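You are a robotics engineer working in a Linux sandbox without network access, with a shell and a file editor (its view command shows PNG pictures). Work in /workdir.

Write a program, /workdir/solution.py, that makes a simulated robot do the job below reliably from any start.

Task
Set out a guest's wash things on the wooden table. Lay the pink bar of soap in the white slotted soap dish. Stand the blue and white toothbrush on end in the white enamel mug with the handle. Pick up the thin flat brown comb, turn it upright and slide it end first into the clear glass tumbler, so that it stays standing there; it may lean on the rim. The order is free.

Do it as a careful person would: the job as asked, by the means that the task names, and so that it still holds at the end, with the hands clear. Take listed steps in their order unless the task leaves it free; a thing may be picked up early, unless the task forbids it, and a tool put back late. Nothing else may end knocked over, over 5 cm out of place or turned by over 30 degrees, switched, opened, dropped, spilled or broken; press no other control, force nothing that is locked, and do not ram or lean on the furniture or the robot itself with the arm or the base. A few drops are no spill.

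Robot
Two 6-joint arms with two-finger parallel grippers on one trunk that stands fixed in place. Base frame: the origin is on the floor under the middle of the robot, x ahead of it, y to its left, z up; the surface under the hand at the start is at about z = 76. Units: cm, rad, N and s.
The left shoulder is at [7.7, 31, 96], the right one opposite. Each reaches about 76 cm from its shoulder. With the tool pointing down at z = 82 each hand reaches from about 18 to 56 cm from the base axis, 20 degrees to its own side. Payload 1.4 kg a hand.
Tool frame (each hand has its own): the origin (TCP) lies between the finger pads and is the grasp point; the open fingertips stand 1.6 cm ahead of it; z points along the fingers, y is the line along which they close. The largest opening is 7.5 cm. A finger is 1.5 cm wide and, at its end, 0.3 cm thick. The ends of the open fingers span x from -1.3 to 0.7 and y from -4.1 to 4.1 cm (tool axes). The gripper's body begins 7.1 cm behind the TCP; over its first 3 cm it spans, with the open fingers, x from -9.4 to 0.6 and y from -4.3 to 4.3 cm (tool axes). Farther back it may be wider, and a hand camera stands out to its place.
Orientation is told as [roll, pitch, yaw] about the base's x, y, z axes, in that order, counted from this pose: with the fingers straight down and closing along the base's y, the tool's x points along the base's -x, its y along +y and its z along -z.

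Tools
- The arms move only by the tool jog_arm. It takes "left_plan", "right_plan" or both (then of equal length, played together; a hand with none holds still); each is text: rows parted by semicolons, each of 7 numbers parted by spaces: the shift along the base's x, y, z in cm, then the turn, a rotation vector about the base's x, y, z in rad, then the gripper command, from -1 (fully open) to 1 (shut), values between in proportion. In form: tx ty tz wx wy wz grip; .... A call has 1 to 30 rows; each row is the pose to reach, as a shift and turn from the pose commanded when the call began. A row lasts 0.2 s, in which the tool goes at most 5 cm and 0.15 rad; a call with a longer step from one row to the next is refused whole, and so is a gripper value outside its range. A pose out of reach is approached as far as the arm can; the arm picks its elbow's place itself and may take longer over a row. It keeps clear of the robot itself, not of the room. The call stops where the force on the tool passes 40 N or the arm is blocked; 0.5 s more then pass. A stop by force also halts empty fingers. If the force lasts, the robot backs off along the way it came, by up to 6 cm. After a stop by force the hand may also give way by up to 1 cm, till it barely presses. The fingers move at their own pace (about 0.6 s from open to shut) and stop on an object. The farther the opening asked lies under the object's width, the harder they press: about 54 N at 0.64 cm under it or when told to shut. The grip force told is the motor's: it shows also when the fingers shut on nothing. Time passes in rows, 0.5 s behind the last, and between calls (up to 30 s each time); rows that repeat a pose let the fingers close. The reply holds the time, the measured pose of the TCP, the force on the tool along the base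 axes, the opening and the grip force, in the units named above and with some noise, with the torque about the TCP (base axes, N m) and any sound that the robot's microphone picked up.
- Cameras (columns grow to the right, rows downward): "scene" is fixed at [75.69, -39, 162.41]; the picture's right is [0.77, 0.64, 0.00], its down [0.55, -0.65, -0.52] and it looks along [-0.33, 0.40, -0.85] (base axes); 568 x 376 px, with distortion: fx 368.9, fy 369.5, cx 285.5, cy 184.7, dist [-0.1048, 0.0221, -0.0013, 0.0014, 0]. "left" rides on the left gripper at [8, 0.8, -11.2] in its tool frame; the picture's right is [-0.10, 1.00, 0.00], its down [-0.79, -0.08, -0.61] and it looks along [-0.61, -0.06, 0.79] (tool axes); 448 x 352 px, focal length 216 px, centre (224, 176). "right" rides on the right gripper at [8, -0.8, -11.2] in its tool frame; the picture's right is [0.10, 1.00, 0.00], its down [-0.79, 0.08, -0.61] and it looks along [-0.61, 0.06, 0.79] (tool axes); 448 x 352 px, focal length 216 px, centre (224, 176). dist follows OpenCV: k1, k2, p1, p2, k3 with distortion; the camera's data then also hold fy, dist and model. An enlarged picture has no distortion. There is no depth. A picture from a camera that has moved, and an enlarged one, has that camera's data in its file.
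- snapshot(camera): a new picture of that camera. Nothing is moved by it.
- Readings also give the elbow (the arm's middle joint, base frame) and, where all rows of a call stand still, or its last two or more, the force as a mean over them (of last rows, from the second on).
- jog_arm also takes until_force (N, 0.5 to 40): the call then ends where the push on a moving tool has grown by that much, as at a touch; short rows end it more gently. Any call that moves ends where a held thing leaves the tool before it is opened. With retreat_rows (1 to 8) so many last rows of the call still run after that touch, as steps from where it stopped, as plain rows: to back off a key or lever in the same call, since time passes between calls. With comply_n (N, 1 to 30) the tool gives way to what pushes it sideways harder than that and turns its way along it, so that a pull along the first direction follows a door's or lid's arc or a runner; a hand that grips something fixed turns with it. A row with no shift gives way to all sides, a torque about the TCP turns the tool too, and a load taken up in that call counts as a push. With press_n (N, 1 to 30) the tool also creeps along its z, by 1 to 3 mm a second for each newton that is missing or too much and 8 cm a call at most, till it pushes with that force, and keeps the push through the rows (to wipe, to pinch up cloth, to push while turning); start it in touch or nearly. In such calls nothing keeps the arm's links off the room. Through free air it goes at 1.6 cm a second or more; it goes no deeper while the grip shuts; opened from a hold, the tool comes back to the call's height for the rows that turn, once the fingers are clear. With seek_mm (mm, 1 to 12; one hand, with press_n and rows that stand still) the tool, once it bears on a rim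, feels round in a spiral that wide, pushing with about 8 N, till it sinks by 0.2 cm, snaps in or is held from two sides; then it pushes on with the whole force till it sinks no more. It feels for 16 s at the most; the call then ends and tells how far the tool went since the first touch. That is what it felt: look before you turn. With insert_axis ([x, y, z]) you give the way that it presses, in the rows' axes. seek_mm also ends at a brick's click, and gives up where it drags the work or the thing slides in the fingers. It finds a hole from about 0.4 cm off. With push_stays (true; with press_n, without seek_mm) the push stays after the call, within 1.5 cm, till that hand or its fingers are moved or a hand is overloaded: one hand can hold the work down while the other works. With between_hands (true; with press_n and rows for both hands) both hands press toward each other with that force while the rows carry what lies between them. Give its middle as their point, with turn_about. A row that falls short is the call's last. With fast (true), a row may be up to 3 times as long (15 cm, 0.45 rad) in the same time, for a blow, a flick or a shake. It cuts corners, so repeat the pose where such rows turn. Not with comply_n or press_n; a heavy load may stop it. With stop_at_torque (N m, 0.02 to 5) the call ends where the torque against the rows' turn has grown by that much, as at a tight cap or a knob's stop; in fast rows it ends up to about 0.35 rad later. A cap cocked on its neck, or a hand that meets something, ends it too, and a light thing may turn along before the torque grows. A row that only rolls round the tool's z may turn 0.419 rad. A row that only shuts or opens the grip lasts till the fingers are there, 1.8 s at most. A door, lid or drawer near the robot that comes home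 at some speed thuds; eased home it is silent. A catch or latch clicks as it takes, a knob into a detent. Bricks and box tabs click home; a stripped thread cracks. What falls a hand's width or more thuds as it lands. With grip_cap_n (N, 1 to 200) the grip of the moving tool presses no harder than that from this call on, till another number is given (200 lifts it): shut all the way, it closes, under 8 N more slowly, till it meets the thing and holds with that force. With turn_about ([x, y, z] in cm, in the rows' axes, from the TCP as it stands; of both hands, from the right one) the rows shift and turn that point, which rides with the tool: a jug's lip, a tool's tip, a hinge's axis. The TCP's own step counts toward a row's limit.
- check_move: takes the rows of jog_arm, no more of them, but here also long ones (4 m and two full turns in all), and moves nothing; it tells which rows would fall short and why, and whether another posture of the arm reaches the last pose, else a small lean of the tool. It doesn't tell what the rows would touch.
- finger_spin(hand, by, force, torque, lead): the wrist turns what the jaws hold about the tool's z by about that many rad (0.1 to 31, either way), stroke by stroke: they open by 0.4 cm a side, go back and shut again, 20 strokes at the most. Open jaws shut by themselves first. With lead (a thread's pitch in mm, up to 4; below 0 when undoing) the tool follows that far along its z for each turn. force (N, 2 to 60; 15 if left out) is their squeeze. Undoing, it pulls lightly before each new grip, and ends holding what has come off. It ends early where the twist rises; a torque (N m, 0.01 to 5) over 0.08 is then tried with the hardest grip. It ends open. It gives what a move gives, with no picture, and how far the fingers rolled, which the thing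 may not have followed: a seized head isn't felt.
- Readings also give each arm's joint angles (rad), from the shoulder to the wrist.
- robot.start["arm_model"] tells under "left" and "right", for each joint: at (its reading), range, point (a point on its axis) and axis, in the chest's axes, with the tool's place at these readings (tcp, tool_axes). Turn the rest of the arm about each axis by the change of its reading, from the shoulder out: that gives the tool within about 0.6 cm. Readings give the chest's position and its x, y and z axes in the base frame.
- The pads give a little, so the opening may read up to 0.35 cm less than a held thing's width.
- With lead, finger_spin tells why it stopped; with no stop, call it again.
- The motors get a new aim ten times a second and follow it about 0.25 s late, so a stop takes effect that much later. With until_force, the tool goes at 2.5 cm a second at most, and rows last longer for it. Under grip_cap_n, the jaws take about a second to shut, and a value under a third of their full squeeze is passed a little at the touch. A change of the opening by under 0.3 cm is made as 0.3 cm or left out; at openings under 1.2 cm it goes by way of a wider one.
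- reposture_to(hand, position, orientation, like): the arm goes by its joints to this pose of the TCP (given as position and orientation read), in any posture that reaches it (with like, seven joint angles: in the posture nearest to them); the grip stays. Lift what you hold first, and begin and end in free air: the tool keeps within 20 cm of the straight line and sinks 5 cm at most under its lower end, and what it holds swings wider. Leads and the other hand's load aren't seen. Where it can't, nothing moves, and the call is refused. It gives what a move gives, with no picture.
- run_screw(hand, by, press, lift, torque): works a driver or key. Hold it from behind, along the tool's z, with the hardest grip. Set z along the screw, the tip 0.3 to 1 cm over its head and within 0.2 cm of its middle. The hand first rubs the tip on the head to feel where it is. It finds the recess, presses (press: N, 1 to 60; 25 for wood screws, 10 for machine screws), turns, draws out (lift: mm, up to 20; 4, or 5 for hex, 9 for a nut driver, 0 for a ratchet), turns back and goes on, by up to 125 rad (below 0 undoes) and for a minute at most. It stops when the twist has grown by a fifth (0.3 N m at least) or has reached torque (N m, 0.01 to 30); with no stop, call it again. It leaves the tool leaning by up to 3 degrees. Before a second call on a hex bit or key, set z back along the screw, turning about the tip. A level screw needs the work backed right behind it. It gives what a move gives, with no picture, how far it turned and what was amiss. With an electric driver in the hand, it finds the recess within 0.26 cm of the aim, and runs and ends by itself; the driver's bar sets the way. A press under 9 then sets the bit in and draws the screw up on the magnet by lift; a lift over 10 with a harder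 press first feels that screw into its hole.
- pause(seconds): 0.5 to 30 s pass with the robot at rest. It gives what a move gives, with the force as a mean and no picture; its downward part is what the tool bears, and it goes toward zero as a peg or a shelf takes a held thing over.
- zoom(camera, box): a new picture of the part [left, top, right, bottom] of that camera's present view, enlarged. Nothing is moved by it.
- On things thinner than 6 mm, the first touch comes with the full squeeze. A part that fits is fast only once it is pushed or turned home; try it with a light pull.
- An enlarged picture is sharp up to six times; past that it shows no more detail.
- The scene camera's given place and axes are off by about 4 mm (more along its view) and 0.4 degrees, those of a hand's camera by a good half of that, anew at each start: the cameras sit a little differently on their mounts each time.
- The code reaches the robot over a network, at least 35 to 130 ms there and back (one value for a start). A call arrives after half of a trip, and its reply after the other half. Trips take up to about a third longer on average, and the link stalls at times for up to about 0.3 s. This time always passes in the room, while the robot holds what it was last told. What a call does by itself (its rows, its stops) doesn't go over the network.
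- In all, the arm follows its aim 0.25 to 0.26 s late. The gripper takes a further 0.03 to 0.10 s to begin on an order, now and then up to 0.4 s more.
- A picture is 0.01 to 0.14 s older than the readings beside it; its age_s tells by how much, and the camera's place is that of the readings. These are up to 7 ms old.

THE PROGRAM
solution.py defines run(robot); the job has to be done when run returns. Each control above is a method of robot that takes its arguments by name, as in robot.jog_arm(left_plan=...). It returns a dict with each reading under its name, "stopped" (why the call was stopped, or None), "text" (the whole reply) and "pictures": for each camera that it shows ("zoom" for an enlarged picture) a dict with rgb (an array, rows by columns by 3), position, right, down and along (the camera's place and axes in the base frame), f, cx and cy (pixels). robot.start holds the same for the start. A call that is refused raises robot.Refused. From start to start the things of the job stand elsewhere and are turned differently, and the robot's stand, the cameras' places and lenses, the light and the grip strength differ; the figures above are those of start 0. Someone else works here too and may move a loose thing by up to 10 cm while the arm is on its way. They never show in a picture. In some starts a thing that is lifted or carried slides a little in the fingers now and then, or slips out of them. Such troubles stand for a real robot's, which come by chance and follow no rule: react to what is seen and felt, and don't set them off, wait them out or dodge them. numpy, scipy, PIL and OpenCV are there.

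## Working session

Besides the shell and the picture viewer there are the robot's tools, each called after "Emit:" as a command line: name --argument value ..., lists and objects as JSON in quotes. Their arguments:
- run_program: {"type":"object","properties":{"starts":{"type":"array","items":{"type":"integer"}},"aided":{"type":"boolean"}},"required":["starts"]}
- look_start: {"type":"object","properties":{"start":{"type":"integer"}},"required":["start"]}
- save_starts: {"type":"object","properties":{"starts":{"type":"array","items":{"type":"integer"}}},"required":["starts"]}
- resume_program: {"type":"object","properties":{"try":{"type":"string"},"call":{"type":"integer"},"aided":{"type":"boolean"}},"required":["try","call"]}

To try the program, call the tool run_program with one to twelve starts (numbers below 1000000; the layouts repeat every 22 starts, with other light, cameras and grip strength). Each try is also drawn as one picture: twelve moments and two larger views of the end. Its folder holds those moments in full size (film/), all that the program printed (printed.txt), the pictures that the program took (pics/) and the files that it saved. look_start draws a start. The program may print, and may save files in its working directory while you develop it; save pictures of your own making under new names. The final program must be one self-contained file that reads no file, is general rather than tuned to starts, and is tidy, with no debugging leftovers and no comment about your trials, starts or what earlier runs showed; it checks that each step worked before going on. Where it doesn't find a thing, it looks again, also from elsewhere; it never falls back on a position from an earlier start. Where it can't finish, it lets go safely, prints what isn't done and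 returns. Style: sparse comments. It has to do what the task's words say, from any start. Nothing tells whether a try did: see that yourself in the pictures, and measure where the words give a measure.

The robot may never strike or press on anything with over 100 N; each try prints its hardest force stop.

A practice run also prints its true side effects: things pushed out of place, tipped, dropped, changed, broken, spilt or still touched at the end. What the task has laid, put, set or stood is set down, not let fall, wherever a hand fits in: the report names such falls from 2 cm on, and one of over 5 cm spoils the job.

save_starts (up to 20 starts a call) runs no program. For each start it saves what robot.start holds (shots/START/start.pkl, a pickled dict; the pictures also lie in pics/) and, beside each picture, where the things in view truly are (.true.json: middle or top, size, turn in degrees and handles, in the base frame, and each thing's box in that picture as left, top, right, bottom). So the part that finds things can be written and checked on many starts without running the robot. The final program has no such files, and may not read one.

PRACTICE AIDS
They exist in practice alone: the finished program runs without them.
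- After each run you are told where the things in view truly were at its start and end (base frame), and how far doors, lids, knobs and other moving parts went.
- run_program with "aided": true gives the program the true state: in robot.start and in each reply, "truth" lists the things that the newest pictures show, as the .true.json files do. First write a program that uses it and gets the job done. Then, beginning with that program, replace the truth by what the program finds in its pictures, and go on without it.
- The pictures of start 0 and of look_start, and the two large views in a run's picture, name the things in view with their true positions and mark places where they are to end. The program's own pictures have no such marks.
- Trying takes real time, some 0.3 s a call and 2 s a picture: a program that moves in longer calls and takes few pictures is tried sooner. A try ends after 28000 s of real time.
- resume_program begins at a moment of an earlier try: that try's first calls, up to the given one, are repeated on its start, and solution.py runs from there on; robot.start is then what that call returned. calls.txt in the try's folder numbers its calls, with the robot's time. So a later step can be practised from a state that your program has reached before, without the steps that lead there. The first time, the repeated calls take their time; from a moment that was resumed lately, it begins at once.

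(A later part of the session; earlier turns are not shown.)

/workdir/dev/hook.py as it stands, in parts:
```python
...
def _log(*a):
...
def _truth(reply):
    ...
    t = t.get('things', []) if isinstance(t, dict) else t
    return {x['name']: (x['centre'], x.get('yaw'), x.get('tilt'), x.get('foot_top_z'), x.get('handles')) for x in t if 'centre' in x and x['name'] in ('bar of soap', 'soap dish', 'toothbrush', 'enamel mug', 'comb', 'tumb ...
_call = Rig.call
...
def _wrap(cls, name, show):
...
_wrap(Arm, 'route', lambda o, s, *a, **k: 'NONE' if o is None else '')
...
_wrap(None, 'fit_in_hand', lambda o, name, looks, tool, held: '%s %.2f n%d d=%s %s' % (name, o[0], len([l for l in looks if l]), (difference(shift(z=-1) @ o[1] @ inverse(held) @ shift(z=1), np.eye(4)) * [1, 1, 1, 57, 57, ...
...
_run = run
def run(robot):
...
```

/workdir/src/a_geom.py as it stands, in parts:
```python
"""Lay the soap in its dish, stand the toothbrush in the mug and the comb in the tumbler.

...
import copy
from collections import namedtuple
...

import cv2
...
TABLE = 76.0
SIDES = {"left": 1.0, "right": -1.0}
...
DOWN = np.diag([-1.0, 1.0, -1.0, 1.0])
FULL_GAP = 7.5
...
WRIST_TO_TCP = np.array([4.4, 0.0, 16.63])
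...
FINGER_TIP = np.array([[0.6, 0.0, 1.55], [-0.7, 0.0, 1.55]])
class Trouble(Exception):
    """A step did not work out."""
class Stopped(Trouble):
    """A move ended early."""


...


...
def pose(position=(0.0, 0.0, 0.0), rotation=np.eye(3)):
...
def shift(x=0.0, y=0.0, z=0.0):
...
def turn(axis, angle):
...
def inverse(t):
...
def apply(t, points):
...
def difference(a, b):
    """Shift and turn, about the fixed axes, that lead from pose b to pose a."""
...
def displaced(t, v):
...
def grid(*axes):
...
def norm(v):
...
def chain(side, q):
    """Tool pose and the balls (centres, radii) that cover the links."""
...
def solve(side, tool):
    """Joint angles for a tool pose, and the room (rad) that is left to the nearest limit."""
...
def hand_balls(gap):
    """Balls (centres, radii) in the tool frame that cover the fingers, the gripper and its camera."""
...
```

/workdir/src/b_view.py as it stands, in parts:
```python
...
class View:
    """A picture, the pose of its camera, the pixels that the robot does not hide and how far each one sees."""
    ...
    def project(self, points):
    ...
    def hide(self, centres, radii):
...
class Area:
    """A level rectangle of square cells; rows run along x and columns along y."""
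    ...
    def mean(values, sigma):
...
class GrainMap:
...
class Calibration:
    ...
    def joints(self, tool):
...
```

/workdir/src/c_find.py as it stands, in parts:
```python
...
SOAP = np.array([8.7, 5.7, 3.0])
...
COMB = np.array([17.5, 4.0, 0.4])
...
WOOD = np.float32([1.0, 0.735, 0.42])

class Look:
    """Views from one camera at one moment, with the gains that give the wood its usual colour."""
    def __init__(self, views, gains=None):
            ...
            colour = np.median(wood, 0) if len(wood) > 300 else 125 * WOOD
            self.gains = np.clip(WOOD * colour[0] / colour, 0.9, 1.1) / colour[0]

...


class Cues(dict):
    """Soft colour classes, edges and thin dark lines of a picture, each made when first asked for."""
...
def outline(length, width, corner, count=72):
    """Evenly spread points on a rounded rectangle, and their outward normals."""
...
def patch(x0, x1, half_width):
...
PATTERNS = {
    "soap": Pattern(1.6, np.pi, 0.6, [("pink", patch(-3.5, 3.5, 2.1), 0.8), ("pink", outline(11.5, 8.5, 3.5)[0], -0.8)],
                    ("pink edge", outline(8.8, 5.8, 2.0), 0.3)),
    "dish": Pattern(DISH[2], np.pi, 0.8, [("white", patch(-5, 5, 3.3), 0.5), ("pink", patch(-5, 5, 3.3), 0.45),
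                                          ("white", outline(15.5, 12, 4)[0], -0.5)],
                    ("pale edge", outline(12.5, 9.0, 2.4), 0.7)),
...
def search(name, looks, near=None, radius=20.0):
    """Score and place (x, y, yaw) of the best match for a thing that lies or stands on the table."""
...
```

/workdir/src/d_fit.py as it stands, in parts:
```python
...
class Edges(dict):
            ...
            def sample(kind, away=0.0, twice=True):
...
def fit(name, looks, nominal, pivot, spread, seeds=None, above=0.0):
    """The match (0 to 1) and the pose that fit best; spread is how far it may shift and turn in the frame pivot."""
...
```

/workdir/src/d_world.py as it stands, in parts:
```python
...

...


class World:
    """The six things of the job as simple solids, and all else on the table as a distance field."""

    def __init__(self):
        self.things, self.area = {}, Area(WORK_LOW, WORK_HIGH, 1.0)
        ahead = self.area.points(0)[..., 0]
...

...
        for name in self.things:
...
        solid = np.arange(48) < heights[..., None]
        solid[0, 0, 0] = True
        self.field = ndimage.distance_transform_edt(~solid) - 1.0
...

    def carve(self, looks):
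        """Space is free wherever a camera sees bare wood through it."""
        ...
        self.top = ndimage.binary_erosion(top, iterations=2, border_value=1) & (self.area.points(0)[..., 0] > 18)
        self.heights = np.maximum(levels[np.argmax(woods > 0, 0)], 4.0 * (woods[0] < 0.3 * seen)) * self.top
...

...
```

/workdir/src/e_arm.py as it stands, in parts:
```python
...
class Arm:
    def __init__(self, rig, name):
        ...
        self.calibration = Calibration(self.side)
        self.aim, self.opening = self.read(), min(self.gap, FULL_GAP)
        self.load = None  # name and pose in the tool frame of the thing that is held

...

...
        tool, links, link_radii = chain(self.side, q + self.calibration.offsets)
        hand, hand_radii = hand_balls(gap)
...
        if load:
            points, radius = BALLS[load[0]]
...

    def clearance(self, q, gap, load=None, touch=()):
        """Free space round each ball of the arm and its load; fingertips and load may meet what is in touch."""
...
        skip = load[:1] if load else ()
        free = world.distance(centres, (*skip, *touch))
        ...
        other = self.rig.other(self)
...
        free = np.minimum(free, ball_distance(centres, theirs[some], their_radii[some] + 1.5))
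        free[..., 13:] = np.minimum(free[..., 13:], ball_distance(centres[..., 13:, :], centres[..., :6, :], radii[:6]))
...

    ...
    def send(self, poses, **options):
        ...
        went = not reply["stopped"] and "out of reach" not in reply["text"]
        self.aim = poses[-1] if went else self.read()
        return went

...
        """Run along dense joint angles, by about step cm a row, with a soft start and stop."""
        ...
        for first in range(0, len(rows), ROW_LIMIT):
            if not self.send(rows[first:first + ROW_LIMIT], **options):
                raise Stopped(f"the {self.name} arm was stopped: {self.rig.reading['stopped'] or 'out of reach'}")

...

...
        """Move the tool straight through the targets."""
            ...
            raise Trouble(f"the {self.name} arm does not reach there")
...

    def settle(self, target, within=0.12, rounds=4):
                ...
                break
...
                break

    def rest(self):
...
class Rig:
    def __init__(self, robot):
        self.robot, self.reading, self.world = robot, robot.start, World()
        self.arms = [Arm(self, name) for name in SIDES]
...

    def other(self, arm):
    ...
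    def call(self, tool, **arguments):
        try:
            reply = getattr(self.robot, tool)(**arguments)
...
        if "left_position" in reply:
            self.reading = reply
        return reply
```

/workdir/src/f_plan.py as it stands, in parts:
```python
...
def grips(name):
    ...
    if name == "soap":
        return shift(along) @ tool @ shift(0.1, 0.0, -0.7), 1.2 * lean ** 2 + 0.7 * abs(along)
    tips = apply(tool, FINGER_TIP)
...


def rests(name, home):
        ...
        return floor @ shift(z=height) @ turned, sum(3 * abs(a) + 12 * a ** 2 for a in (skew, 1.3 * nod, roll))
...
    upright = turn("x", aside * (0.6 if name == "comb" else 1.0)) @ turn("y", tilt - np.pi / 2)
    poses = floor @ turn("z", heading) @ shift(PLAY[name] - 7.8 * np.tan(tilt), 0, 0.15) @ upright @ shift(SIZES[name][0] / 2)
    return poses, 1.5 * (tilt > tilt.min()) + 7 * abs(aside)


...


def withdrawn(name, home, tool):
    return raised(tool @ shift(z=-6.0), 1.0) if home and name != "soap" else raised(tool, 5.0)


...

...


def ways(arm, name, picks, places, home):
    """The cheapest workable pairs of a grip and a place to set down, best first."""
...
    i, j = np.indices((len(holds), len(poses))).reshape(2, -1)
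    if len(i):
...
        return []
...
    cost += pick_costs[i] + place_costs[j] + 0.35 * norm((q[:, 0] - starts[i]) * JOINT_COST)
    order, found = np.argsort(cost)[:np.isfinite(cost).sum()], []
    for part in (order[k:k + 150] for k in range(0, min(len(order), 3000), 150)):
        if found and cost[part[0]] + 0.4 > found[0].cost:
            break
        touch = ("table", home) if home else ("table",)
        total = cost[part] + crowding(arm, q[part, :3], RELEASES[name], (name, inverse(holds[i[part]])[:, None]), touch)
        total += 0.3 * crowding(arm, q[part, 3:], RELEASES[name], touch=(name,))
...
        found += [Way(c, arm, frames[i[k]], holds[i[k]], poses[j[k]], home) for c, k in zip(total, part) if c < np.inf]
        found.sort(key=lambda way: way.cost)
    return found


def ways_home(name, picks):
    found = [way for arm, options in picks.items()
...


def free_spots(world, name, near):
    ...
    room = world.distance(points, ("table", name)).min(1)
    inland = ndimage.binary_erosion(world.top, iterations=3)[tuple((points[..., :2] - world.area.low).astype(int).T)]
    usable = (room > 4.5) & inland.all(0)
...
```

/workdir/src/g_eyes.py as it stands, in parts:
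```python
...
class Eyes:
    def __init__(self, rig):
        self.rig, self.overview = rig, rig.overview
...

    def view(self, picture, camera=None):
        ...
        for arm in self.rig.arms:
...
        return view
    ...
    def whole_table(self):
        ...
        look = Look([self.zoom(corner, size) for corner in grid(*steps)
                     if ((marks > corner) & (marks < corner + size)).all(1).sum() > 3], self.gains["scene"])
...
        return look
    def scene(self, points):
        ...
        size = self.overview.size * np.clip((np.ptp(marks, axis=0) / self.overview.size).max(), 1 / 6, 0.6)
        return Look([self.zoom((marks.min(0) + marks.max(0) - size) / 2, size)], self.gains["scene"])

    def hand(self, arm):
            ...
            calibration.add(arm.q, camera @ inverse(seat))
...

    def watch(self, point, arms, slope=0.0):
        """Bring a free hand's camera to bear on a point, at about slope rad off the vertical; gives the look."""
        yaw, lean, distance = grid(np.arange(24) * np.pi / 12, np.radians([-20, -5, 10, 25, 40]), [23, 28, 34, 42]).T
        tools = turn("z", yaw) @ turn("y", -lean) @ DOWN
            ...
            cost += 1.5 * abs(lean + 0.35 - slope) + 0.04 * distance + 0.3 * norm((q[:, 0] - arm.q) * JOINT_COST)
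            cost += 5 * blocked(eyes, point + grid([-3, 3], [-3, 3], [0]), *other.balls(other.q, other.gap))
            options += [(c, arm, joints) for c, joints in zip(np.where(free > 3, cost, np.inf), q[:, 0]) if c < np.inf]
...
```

View /workdir/dev/m.png

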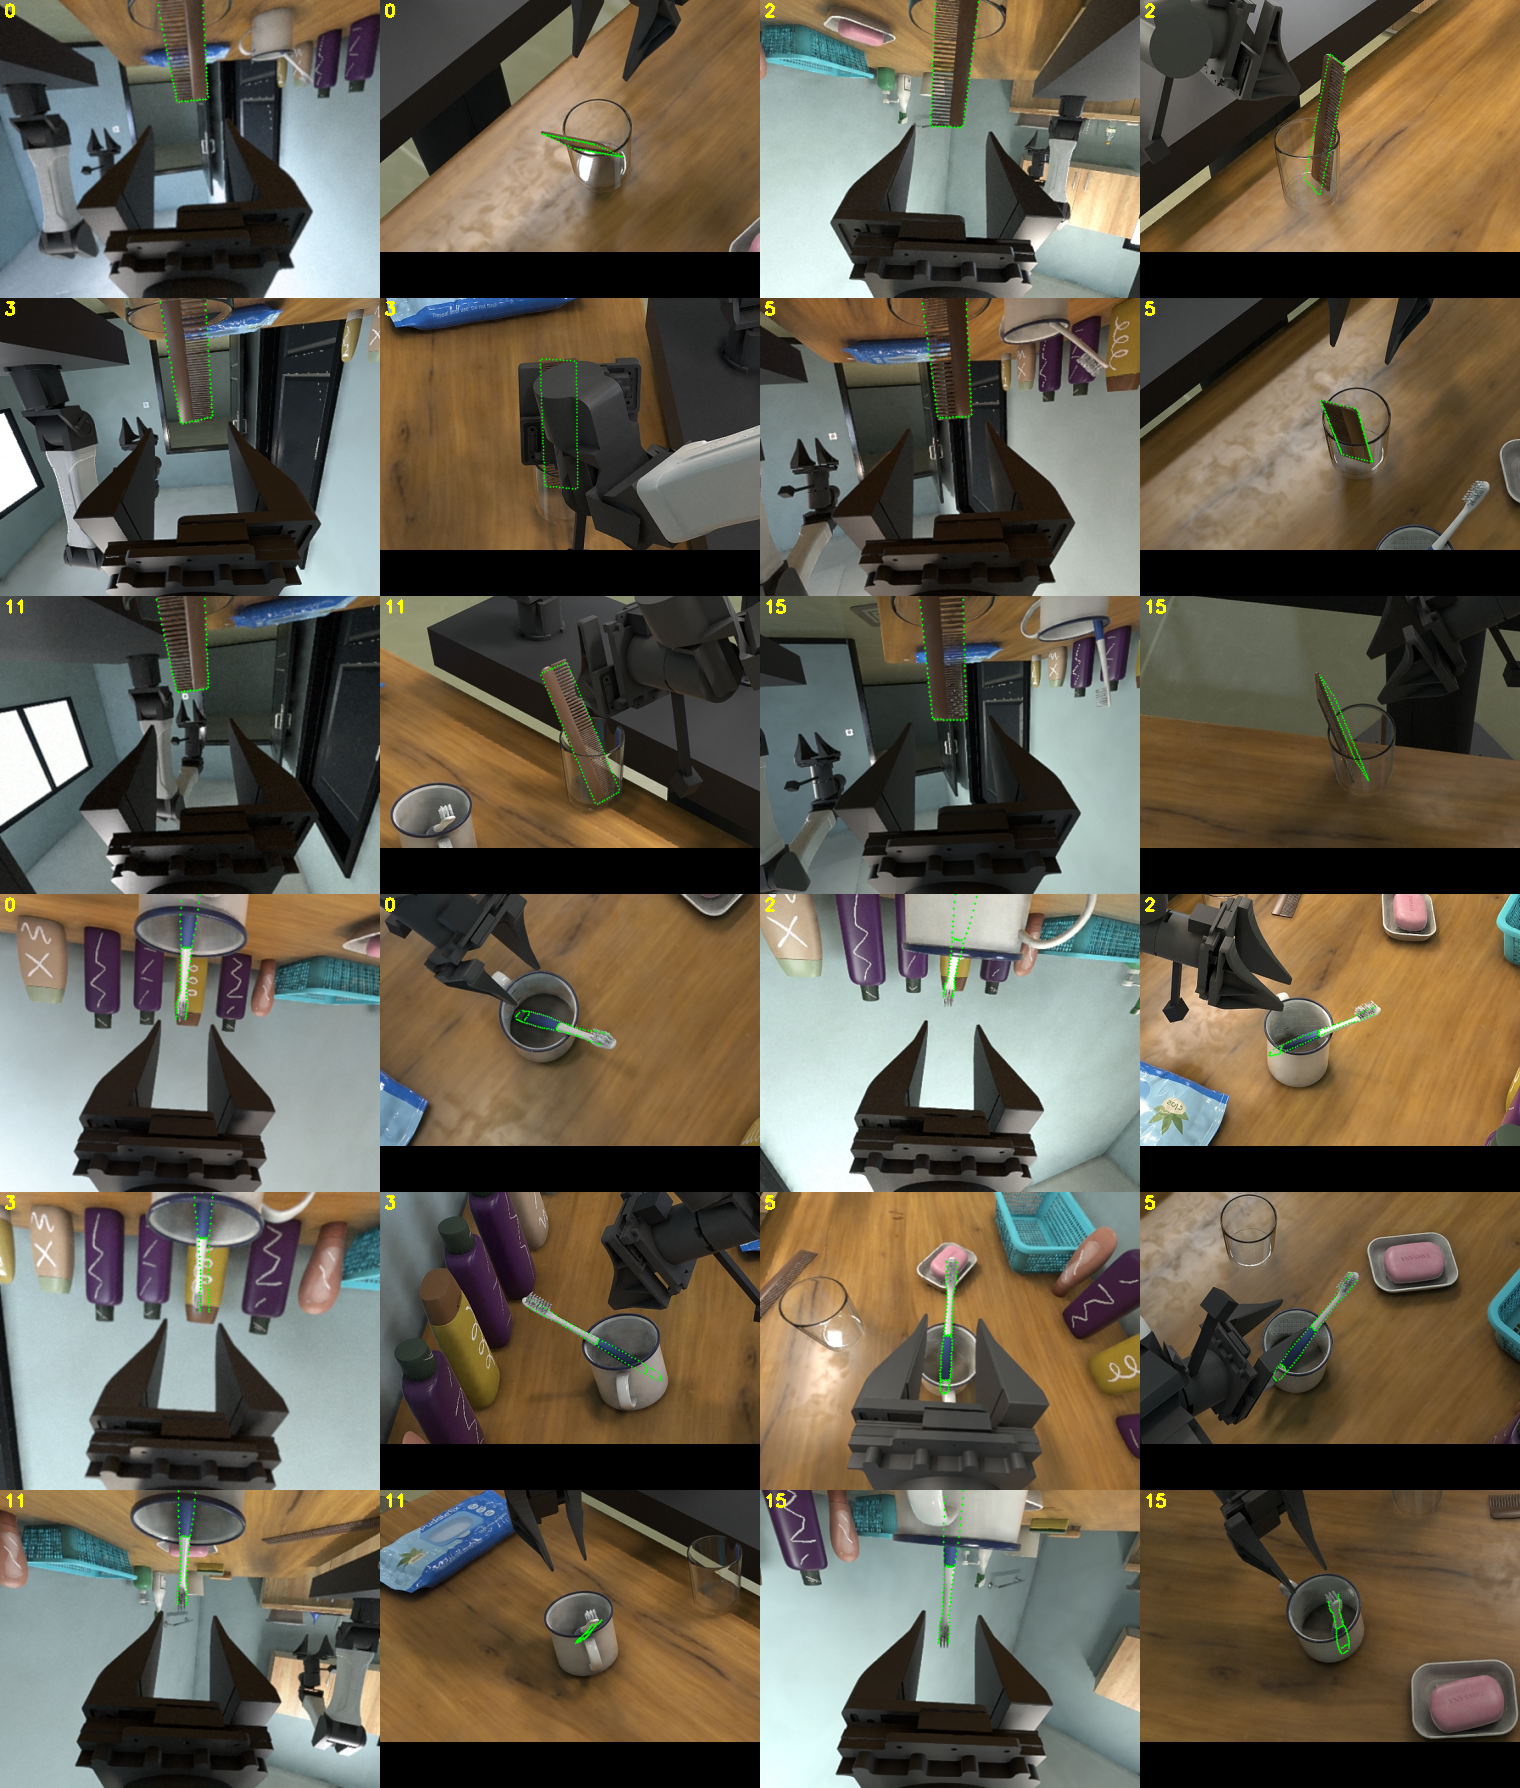

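```bash
cd /workdir && python - <<'E'
def edit(p,*pairs):
    s=open(p).read()
    for a,b in pairs:
        assert s.count(a)==1,(p,a,s.count(a))
        s=s.replace(a,b)
    open(p,'w').write(s)
def cut(p,a,b=None):
    s=open(p).read(); i=s.index(a); return s[i:s.index(b,i)] if b else s[i:]

edit('src/d_fit.py',("FL=[4e-4,1e-3]\n",""),("FL[0]","4e-4"),("FL[1]","1e-3"))
edit('src/c_find.py',
 ('''[("white", patch(-5, 5, 3.3), 0.5), ("white", outline(15.5, 12, 4)[0], -0.5)],''',
  '''[("white", patch(-5, 5, 3.3), 0.5), ("pink", patch(-5, 5, 3.3), 0.45),
                                          ("white", outline(15.5, 12, 4)[0], -0.5)],'''),
 ('''/ colour[0]


class Cues''','''/ colour[0]

    def shows(self, points):
        """The share of the points that lie in a picture and are not behind an arm."""
        return np.any([v.sample(v.sight, points[None])[0] > v.project(points)[1] for v in self.views], 0).mean()


class Cues'''),
 ("BRUSH_LENGTH, BRUSH_AXIS = 19.0, 0.5\nDISH_RIBS = 1.0\n","BRUSH = np.array([19.0, 1.5, 1.2])\n"))
edit('src/d_world.py',
 ('np.array([BRUSH_LENGTH, 1.5, 1.2])','BRUSH'),
 (cut('src/d_world.py','class World:','    def carve'),'''def blocked(eyes, points, centres, radii):
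    """The share of the points that the balls hide from each eye."""
    ray = (points - eyes[..., None, :])[..., None, :]
    to_ball = (centres - eyes[..., None, :])[..., None, :, :]
    along = np.clip((to_ball * ray).sum(-1) / (ray ** 2).sum(-1), 0, 1)
    return (norm(along[..., None] * ray - to_ball) < radii).any(-1).mean(-1)


class World:
    """The six things of the job as simple solids, and all else on the table as a distance field."""

    def __init__(self):
        self.things, self.area = {}, Area(WORK_LOW, WORK_HIGH, 1.0)
        ahead = self.area.points(0)[..., 0]
        self.heights, self.top = np.select([ahead > 68, ahead > 14], [22.0, 9.5]), ahead > 18
        self.update(0.0)

    def update(self, margin):
        """Rebuild the field, taking the table to be bare within the margin round each known thing."""
        heights = self.heights.copy()
        for name in self.things:
            heights[self.distance_to(name, self.area.points(TABLE + 0.5)) < margin] = 0
        heights = ndimage.grey_opening(heights, 3)
        solid = np.arange(48) < heights[..., None]
        solid[0, 0, 0] = True
        self.field = ndimage.distance_transform_edt(~solid) - 1.0
        return heights

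'''),
 ("* self.top\n        self.update()","* self.top\n        self.heights = self.update(3.0)"))
edit('src/e_arm.py',
 ("self.read(), self.gap\n","self.read(), min(self.gap, FULL_GAP)\n"),
 (cut('src/e_arm.py','    def balls(self','        skip = load'),'''    def balls(self, q, gap, load=None):
        """Centres and radii in the map: first the links, then the hand, then the load."""
        tool, links, link_radii = chain(self.side, q + self.calibration.offsets)
        hand, hand_radii = hand_balls(gap)
        centres, radii = [links, apply(tool, hand)], [link_radii, hand_radii]
        if load:
            points, radius = BALLS[load[0]]
            centres.append(apply(tool @ load[1], points))
            radii.append(np.full(len(points), radius))
        return apply(self.calibration.frame, np.concatenate(centres, -2)), np.concatenate(radii)

    def clearance(self, q, gap, load=None, touch=()):
        """Free space round each ball of the arm and its load; fingertips and load may meet what is in touch."""
        centres, radii = self.balls(q, gap, load)
        world, bulky = self.rig.world, np.flatnonzero(radii[:HAND_END] > 1.0)
'''),
 ('''        _, theirs, their_radii = other.balls(other.q, other.gap)
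        some = np.r_[:LINK_BALLS, LINK_BALLS:len(theirs):5, -4]
''','''        theirs, their_radii = other.balls(other.q, other.gap, other.load)
        some = np.r_[:LINK_BALLS, LINK_BALLS:HAND_END - 4:5, HAND_END - 4, HAND_END:len(theirs):2]
'''),
 ("    def follow(self, path, step):","    def follow(self, path, step, **options):"),
 ("rows[first:first + ROW_LIMIT]):","rows[first:first + ROW_LIMIT], **options):"),
 ("def line(self, *targets, step=1.5):","def line(self, *targets, step=1.5, **options):"),
 ("        self.follow(path, step)\n","        self.follow(path, step, **options)\n"),
 ('''went and "press_n" not in options else''','went else'),
 ('''            self.send([displaced(self.aim, error)] * 2)
''','''            if not self.send([displaced(self.aim, error)] * 2):
                break
'''),
 ('''        reply = getattr(self.robot, tool)(**arguments)
''','''        try:
            reply = getattr(self.robot, tool)(**arguments)
        except self.robot.Refused as refusal:
            raise Trouble(f"{tool} was refused: {refusal}") from refusal
'''),
 ('''        self.arms = [Arm(self, name) for name in SIDES]
''','''        self.arms = [Arm(self, name) for name in SIDES]
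        self.overview = View(robot.start["pictures"]["scene"])
'''))
edit('src/a_geom.py',("LINK_BALLS = 17","LINK_BALLS, HAND_END = 17, 71"))
edit('src/f_plan.py',
 ("1.2 * lean ** 2 + 0.4 * abs(along)","1.2 * lean ** 2 + 0.7 * abs(along)"),
 ('''    heading, share, aside = grid(np.arange(36) * np.pi / 18, [1.0, 2.0], [0, -0.15, 0.15]).T
    tilt = np.radians(share * TILTS[name])
''','''    heading, tilt, aside = grid(np.arange(36) * np.pi / 18, np.radians(TILTS[name]), [0, -0.15, 0.15]).T
'''),
 ("1.5 * (share - 1) + 7 * abs(aside)","1.5 * (tilt > tilt.min()) + 7 * abs(aside)"),
 (cut('src/f_plan.py','def hover_height','def withdrawn'),'''def descent(world, name, home, rest):
    """Poses of a thing on its way down to rest: waiting above, ready to enter and entered."""
    if not home:
        return [raised(rest, height) for height in (APPROACH, 3.0, 1.5)]
    rim = SIZES[home][2] - FLOORS[home]
    if name != "soap":
        foot = (rest @ shift(-SIZES[name][0] / 2))[..., :3, 3]
        rest = pose((world.things[home][:3, 3] - foot) * [1, 1, 0]) @ rest
    return [raised(rest, rim + height) for height in (2.5, 1.2, -1.0)]


'''),
 (cut('src/f_plan.py','def ways(arm','def ways_home'),'''def held_options(arm):
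    return {arm: (np.eye(4)[None], inverse(arm.load[1])[None], np.zeros(1), arm.q[None])}


def ways(arm, name, picks, places, home):
    """The cheapest workable pairs of a grip and a place to set down, best first."""
    (frames, holds, pick_costs, starts), (poses, place_costs), world = picks, places, arm.rig.world
    i, j = np.indices((len(holds), len(poses))).reshape(2, -1)
    if len(i):
        near = np.isfinite(reach_cost(arm, [poses[j] @ holds[i]])[1])
        i, j = i[near], j[near]
    if not len(i):
        return []
    series = [where[j] @ holds[i] for where in (*descent(world, name, home, poses)[::2], poses)]
    q, cost = reach_cost(arm, [*series, withdrawn(name, home, series[-1])])
    cost += pick_costs[i] + place_costs[j] + 0.35 * norm((q[:, 0] - starts[i]) * JOINT_COST)
    order, found = np.argsort(cost)[:np.isfinite(cost).sum()], []
    for part in (order[k:k + 150] for k in range(0, min(len(order), 3000), 150)):
        if found and cost[part[0]] + 0.4 > found[0].cost:
            break
        touch = ("table", home) if home else ("table",)
        total = cost[part] + crowding(arm, q[part, :3], RELEASES[name], (name, inverse(holds[i[part]])[:, None]), touch)
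        total += 0.3 * crowding(arm, q[part, 3:], RELEASES[name], touch=(name,))
        if home and name != "soap":
            mouth = apply(world.things[home], grid([-3, 3], [-3, 3], [4.5, 9]))
            total += 0.8 * blocked(arm.rig.overview.camera[:3, 3], mouth, *arm.balls(q[part, 0], RELEASES[name]))
        found += [Way(c, arm, frames[i[k]], holds[i[k]], poses[j[k]], home) for c, k in zip(total, part) if c < np.inf]
        found.sort(key=lambda way: way.cost)
    return found


'''),
 ('''    inland = ndimage.binary_erosion(world.top, iterations=3)[''','''    inland = ndimage.binary_erosion(world.top, iterations=3)['''))
edit('src/g_eyes.py',
 ('''rig, View(rig.robot.start["pictures"]["scene"])
        self.grain = self.scene_gains = None
''','''rig, rig.overview
        self.grain, self.gains = None, dict.fromkeys(["scene", *SIDES])
'''),
 ("view.hide(*arm.balls(arm.q, arm.gap)[1:])","view.hide(*arm.balls(arm.q, arm.gap))"),
 ('''> 3], self.scene_gains)
        self.scene_gains = look.gains''','''> 3], self.gains["scene"])
        self.gains["scene"] = look.gains'''),
 ("size)], self.scene_gains)",'size)], self.gains["scene"])'),
 ('''            view.camera = camera
        return Look([view]) if placed or len(calibration.samples) > 2 else None
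''','''            view.camera, self.gains[arm.name] = camera, Look([view]).gains
        return Look([view], self.gains[arm.name]) if placed or len(calibration.samples) > 2 else None
'''),
 (cut('src/g_eyes.py','    def blocked','    def watch'),''),
 ("5 * self.blocked(eyes, point + grid([-3, 3], [-3, 3], [0]), *other.balls(other.q, other.gap)[1:])","5 * blocked(eyes, point + grid([-3, 3], [-3, 3], [0]), *other.balls(other.q, other.gap))"),
 ("[23, 28, 34]","[23, 28, 34, 42]"))
E
cat > src/h_job.py <<'E'

# ---------------------------------------------------------------- the job

SURVEY = [(25, 22, 101, -10, 0), (33, 12, 97, -95, -5), (50, 14, 98, -20, 22), (42, 22, 97, 65, 12)]
LOOKOUTS = grid([24, 42, 58], [-8, 14, -30, 34], [TABLE + 2])
GAPS = {"soap": (5.0, 6.0), "toothbrush": (0.45, 1.7), "comb": (3.4, 4.3)}
SURE = {"soap": 0.42, "toothbrush": 0.3, "comb": 0.3}
SQUEEZE = 30
GUARD = 18


def apart(name, a, b):
    """How far the ends of a thing move between two of its poses."""
    ends = grid([-0.5, 0.5], [0], [0]) * SIZES[name] * (PATTERNS[name].period > 0)
    turns = [np.eye(4)] + [HALF_TURN] * (PATTERNS[name].period == np.pi)
    return min(norm(apply(a, ends) - apply(b @ t, ends)).max() for t in turns)


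def aligned(where, like):
    return where if where[:3, 0] @ like[:3, 0] > 0 else where @ HALF_TURN


def seated(name, where, home):
    """Whether a thing in this pose rests on the floor of its home."""
    floor = TABLE + FLOORS[HOMES[name]]
    if name == "soap":
        x, y = (inverse(home) @ where)[:2, 3]
        return abs(x) < 1.9 and abs(y) < 1.5 and where[2, 3] < floor + SOAP[2] / 2 + 0.7 and where[2, 2] > 0.95
    foot = (where @ shift(-SIZES[name][0] / 2))[:3, 3]
    return norm(foot[:2] - home[:2, 3]) < 4.8 and foot[2] < floor + 1.2 and where[2, 0] > 0.62


class Job:
    def __init__(self, robot):
        self.rig = Rig(robot)
        self.eyes, self.world, self.arms = Eyes(self.rig), self.rig.world, self.rig.arms
        self.things, self.done = self.world.things, set()

    def park(self, *arms):
        for arm in arms:
            if norm(arm.q - PARK) > 0.15:
                arm.opening = FULL_GAP
                arm.travel(PARK)

    def locate(self, name, looks, radius=None):
        """Update a thing's place from the looks, within the radius of its last place or anywhere."""
        looks, before = [look for look in looks if look], self.things.get(name)
        if not looks:
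            return False
        score, place = search(name, looks, before[:2, 3] if radius else None, radius)
        where = resting(name, place)
        same = before is not None and apart(name, where, before) < 1.0
        if score < PATTERNS[name].least * (0.65 if same else 1.0):
            return False
        if HOMES.get(name) in self.things:
            offsets = norm((apply(where, BALLS[name][0]) - self.things[HOMES[name]][:3, 3])[:, :2])
            if name != "soap" and offsets.min() < 3.5:
                return False
            if name == "soap" and self.world.distance_to("dish", apply(where, BALLS[name][0])).min() < 0.5:
                where = fit(name, looks, raised(where, 1.0), raised(where, 1.0), np.repeat([1.2, 0.25], 3))[1]
        self.things[name] = aligned(where, before) if same else where
        return True

    def find(self, name):
        """Look for a thing near its last place, then on the whole table, then with the hands' cameras."""
        self.park(*self.arms)
        last = self.things.get(name)
        if last is not None and self.locate(name, [self.eyes.scene(surroundings(last, 16, SIZES[name][2]))], 22):
            return
        looks = [self.eyes.whole_table()]
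        if self.locate(name, looks):
            return
        points = LOOKOUTS if last is None else np.r_[[last[:3, 3]], LOOKOUTS[np.argsort(norm(LOOKOUTS - last[:3, 3]))]]
        for point in points:
            looks.append(self.eyes.watch(point, self.arms))
            self.park(*self.arms)
            if looks[-1] and (self.locate(name, looks[-1:]) or self.locate(name, looks)):
                return
        raise Lost(f"the {name} was not found")

    def survey(self):
        self.park(*self.arms)
        looks = [self.eyes.whole_table()]
        for name in ("comb", "tumbler"):
            self.locate(name, looks)
        self.eyes.grain = GrainMap([self.eyes.bare(view) for view in looks[0].views])
        self.things.clear()
        for arm in self.arms:
            arm.opening = FULL_GAP
            for x, y, z, yaw, lean in SURVEY:
                tool = shift(x, y * arm.side, z) @ turn("z", np.radians(yaw) * arm.side) @ turn("y", -np.radians(lean)) @ DOWN
                with reported():
                    arm.travel(solve(arm.side, tool)[0])
                    arm.rest()
                    looks.append(self.eyes.hand(arm))
            self.park(arm)
        looks = [look for look in looks if look]
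        for name in SIZES:
            if not self.locate(name, looks):
                with reported():
                    self.find(name)
        self.world.carve(looks)

    def choose(self, name):
        for margin in (1.0, 2.5, 4.0):
            self.world.update(margin)
            found = plan(self.rig, name, {arm: pick_options(arm, name) for arm in self.arms})
            if found:
                return found[0]
        raise Trouble(f"there is no way to take the {name} to the {HOMES[name]}")

    def still_there(self, name, arm):
        """Look at a thing under the hand again; tells whether it lies where it was thought to lie."""
        before = self.things[name]
        if not (self.locate(name, [self.eyes.hand(arm)], 22)
                or self.locate(name, [self.eyes.scene(surroundings(before, 18, 3))], 22)):
            raise Trouble(f"the {name} is no longer seen")
        return apart(name, self.things[name], before) < 1.2

    def approach(self, name):
        """Bring an open hand to just above a thing, following it if it is moved; gives the way and the grasp."""
        for _ in range(5):
            way = self.choose(name)
            arm = way.arm
            self.park(self.rig.other(arm))
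            arm.opening = OPENINGS[name]
            above = raised(way.frame @ way.grip, APPROACH)
            arm.travel(arm.calibration.joints(above)[0])
            arm.settle(above, 0.4, 1)
            if not self.still_there(name, arm):
                continue
            target = aligned(self.things[name], way.frame) @ way.grip
            low = raised(target, SIZES[name][2] + 1.0)
            arm.line(raised(target, APPROACH - 1.0), low, step=2.0)
            arm.settle(low, 0.2, 2)
            if self.still_there(name, arm):
                return way, aligned(self.things[name], way.frame) @ way.grip
            arm.line(raised(target, APPROACH))
        raise Trouble(f"the {name} does not lie still")

    @staticmethod
    def touch_down(arm, target):
        """Lower the fingertips until the table holds them up."""
        arm.line(raised(target, 0.5), step=1.0)
        arm.settle(raised(target, 0.5), rounds=3)
        for depth in (1.1, 0.5, 0.5):
            height = arm.tool[2, 3]
            arm.send([raised(arm.aim, -depth * share) for share in (0.4, 0.8, 1, 1)])
            if height - arm.tool[2, 3] < depth - 0.3 and arm.tool[2, 3] < target[2, 3] + 0.25:
                break

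    @staticmethod
    def holds(arm):
        return arm.load is not None and GAPS[arm.load[0]][0] < arm.gap < GAPS[arm.load[0]][1]

    def pick(self, name):
        way, target = self.approach(name)
        arm = way.arm
        if name == "soap":
            arm.line(target, step=1.0, until_force=GUARD)
            arm.settle(target, rounds=2)
        else:
            self.touch_down(arm, target)
        arm.set_fingers(0.0, grip_cap_n=SQUEEZE)
        arm.load = name, inverse(way.grip)
        where = self.things.pop(name)
        if not self.holds(arm):
            raise Trouble(f"the fingers missed the {name}")
        out = max(PLATFORM[0][0, 3] + PLATFORM[1][0] / 2 + 2.5 - apply(where, BALLS[name][0])[:, 0].min(), 0.0)
        arm.line(raised(target, 1.3), shift(out, 0, 1.3) @ target, shift(out, 0, APPROACH) @ target)
        return way

    def choose_held(self, arm, aside=False):
        name = arm.load[0]
        found = [] if aside else plan(self.rig, name, held_options(arm))
        found = found or ways(arm, name, held_options(arm)[arm], free_spots(self.world, name, arm.tool), None)
        if not found:
            raise Trouble(f"there is no place to set the {name} down")
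        return found[0]

    def inspect(self, arm, home):
        """See where the home stands now and how the load sits in the fingers."""
        name, held = arm.load
        points = apply(arm.tool @ held, BALLS[name][0])
        looks = [self.eyes.hand(arm), self.eyes.scene(np.r_[points + 3, points - 3])]
        if home:
            wide = self.eyes.scene(surroundings(self.things[home], 14, SIZES[home][2]))
            sights = [looks[:1], [wide]] if name == "soap" else [[wide]]
            found = any(self.locate(home, sight, 19) for sight in sights)
            if not found or (name != "soap" and looks[1].shows(points[:len(points) // 2]) < 0.5):
                other = self.rig.other(arm)
                looks.append(self.eyes.watch(raised(self.things[home], SIZES[home][2] / 2)[:3, 3], [other], 0.75))
                found = self.locate(home, looks[-1:], 19) or self.locate(home, [wide, looks[-1]], 19) or found
                self.park(other)
            if not found:
                raise Trouble(f"the {home} is no longer seen")
        score, seen = fit_in_hand(name, looks, arm.tool, held)
        if not self.holds(arm):
            raise Trouble(f"the {name} has slipped out")
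        if score > 0.25:
            arm.load = name, pose(seen[:3, 3], held[:3, :3]) if name == "soap" else seen

    def carry(self, name, way):
        """Bring the load above its place, planning anew if the place moves or the load slides; gives the way."""
        arm = way.arm
        for _ in range(5):
            hover = descent(self.world, name, way.home, way.rest)[0] @ way.grip
            arm.travel(arm.calibration.joints(hover)[0])
            arm.settle(hover, 0.4, 1)
            before = self.things.get(way.home)
            self.inspect(arm, way.home)
            moved = np.eye(4) if before is None else aligned(self.things[way.home], before) @ inverse(before)
            now = way._replace(grip=inverse(arm.load[1]), rest=moved @ way.rest)
            change = difference(now.rest @ now.grip, way.rest @ way.grip)
            if norm(change[:3]) < 1.3 and norm(change[3:]) < 0.1:
                return now
            way = self.choose_held(arm)
        raise Trouble(f"the {name} could not be brought to rest above its place")

    def set_down(self, name, way):
        arm, target = way.arm, way.rest @ way.grip
        _, ready, entered = (where @ way.grip for where in descent(self.world, name, way.home, way.rest))
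        arm.line(ready)
        arm.settle(ready, 0.2, 2)
        if way.home:
            before = self.things[way.home]
            self.locate(way.home, [self.eyes.scene(surroundings(before, 14, SIZES[way.home][2]))], 19)
            if apart(way.home, self.things[way.home], before) > 1.5:
                raise Trouble(f"the {way.home} was moved")
        with suppress(Stopped):
            arm.line(entered, target, step=1.0, until_force=GUARD)
            arm.settle(target, 0.2, 1)
        if self.holds(arm) and norm((arm.tool - target)[:3, 3]) > 1.6:
            arm.line(entered if arm.tool[2, 3] < entered[2, 3] else ready, raised(ready, 1.0))
            raise Trouble(f"the {name} did not go down")
        self.things[name], arm.load = arm.tool @ arm.load[1], None
        arm.set_fingers(RELEASES[name])
        arm.line(withdrawn(name, way.home, target))

    def confirm(self, name, looks=()):
        """Whether the thing is seen to rest in its home, if need be also from a hand."""
        home = HOMES[name]
        looks = [*looks, self.eyes.scene(surroundings(self.things[home], 10, SIZES[name][0]))]
        for slope in (0.7, 0.2, None):
            looks = [look for look in looks if look]
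            if name == "soap" or len(looks) > 1:
                self.locate(home, looks, 14)
                score, where = fit_in_home(name, looks, self.things[home])
                if score > SURE[name] and seated(name, where, self.things[home]):
                    self.things[name] = where
                    return True
            if slope:
                self.park(*self.arms)
                looks.append(self.eyes.watch(raised(self.things[home], SIZES[home][2] / 2)[:3, 3], self.arms, slope))
        return False

    def recover(self):
        """Empty the hands that have lost their load, and lift them clear."""
        for arm in self.arms:
            arm.rest()
            if norm(arm.q - PARK) < 0.15 or self.holds(arm):
                continue
            if arm.load:
                name, where = arm.load[0], arm.tool @ arm.load[1]
                self.things[name], arm.load = resting(name, (*where[:2, 3], np.arctan2(where[1, 0], where[0, 0]))), None
                arm.set_fingers(max(arm.gap + 1.2, 2.5))
            with suppress(Trouble):
                arm.line(raised(arm.tool @ shift(z=-3.0), 3.0))

    def attempt(self, name, doubt):
        """One go at taking a thing home; with doubt, it may be there already."""
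        holder = next((arm for arm in self.arms if arm.load), None)
        if holder:
            way = self.choose_held(holder)
        else:
            self.find(HOMES[name])
            if doubt and self.confirm(name):
                return True
            self.find(name)
            way = self.pick(name)
        way = self.carry(name, way)
        self.set_down(name, way)
        return bool(way.home) and self.confirm(name, [self.eyes.hand(way.arm)])

    def let_go(self):
        """Lay down whatever is still held."""
        for arm in self.arms:
            for _ in range(3):
                if arm.load:
                    with reported(self.recover):
                        name, way = arm.load[0], self.choose_held(arm, aside=True)
                        arm.travel(arm.calibration.joints(raised(way.rest @ way.grip, APPROACH))[0])
                        self.set_down(name, way)

    def deliver(self, name):
        for count in range(6):
            with reported(self.recover) as outcome:
                if self.attempt(name, count > 0 or name in self.tried):
                    self.done.add(name)
                    break
            if isinstance(outcome.trouble, Lost):
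                break
        self.tried.add(name)
        self.let_go()

    def review(self):
        """With the hands out of the way, see that what was done still holds."""
        for name in sorted(self.done):
            self.park(*self.arms)
            where = self.things[name]
            look = self.eyes.scene(surroundings(where, 10, SIZES[name][0]))
            score = fit(name, [look], where, where, np.repeat([0.25, 0.03], 3))[0]
            if score < 0.7 * SURE[name] and not self.confirm(name):
                self.done.discard(name)

    def run(self):
        self.tried = set()
        with reported():
            self.survey()
            for _ in range(2):
                for name in HOMES:
                    if name not in self.done:
                        self.deliver(name)
                with reported(self.recover):
                    self.review()
                if len(self.done) == len(HOMES):
                    break
        for arm in self.arms:
            with reported():
                self.park(arm)
        for name, home in HOMES.items():
            print(f"The {name} is in the {home}." if name in self.done else f"Not done: the {name} was not seen in the {home}.")


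class reported:
    """Prints a trouble instead of passing it on, and then runs the remedy."""

    def __init__(self, remedy=None):
        self.remedy, self.trouble = remedy, None

    def __enter__(self):
        return self

    def __exit__(self, kind, error, trace):
        if not isinstance(error, Trouble):
            return False
        print(f"Trouble: {error}.")
        self.trouble = error
        if self.remedy:
            with suppress(Trouble):
                self.remedy()
        return True


def run(robot):
    Job(robot).run()
E
python - <<'E'
def edit(p,*pairs):
    s=open(p).read()
    for a,b in pairs:
        assert s.count(a)==1,(p,a,s.count(a))
        s=s.replace(a,b)
    open(p,'w').write(s)
edit('/workdir/src/a_geom.py',("from collections import namedtuple\n","from collections import namedtuple\nfrom contextlib import suppress\n"),
('''    """A move ended early."""
''','''    """A move ended early."""


class Lost(Trouble):
    """A thing was looked for everywhere in vain."""
'''))
s=open('/workdir/dev/hook.py').read()
s=s.replace("(x['centre'], x.get('yaw'), x.get('tilt'))","(x['centre'], x.get('yaw'), x.get('tilt'), x.get('foot_top_z'), x.get('handles'))")
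a=s.index("for _n in ('fit',)"); b=s.index("_run = run")
s=s[:a]+'''_TN={'soap':'bar of soap','toothbrush':'toothbrush','comb':'comb','dish':'soap dish','mug':'enamel mug','tumbler':'tumbler'}
def _vs(name, P):
    t = _JOB[0].rig._truth.get(_TN[name])
    return 'at %s tilt %.0f | true %s' % (P[:3, 3].round(1), np.degrees(np.arccos(abs(P[2, 2]))), t and (t[0], t[2]))
_wrap(None, 'fit_in_hand', lambda o, name, looks, tool, held: '%s %.2f n%d d=%s %s' % (name, o[0], len([l for l in looks if l]), (difference(shift(z=-1) @ o[1] @ inverse(held) @ shift(z=1), np.eye(4)) * [1, 1, 1, 57, 57, 57]).round(1), _vs(name, tool @ o[1])))
_wrap(None, 'fit_in_home', lambda o, name, looks, home: '%s %.2f n%d seated %s %s' % (name, o[0], len(looks), seated(name, o[1], home), _vs(name, o[1])))
_wrap(None, 'fit', lambda o, name, looks, a, b, spread, *r: '%s %.2f' % (name, o[0]) if spread[0] in (0.25, 1.2) else '')
_wrap(Eyes, 'watch', lambda o, s, p, *a: '%s %s' % (p, bool(o)))
_init = Job.__init__
def _myinit(self, robot):
    _JOB[0] = self; _init(self, robot)
Job.__init__ = _myinit
_print = print
def print(*a, **k):
    _print(*a, **k)
    if 'file' not in k: _log('PRINT', *a)
'''+s[b:]
open('/workdir/dev/hook.py','w').write(s)
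E
cat > dev/lg.sh <<'E'
#!/bin/bash
# short log of runs
for r in "$@"; do echo "== $r"; grep -E "^(plan|fit|PRINT|watch|route|Traceback|  File|[A-Za-z]*Error)|stopped|!!" $r/log.txt | sed -E 's/ \([0-9.]+s\)$//; s/ +/ /g; s/\[ /[/g' | cut -c1-${W:-170}; done
E
chmod +x dev/lg.sh; python -c "
exec(open('/workdir/dev/load.py').read()); print(len(hand_balls(3)[1])+17)"; ./build.sh
```

```text
71
1669 solution.py
/dev/vda        252G  2.4G   79G   3% /
```

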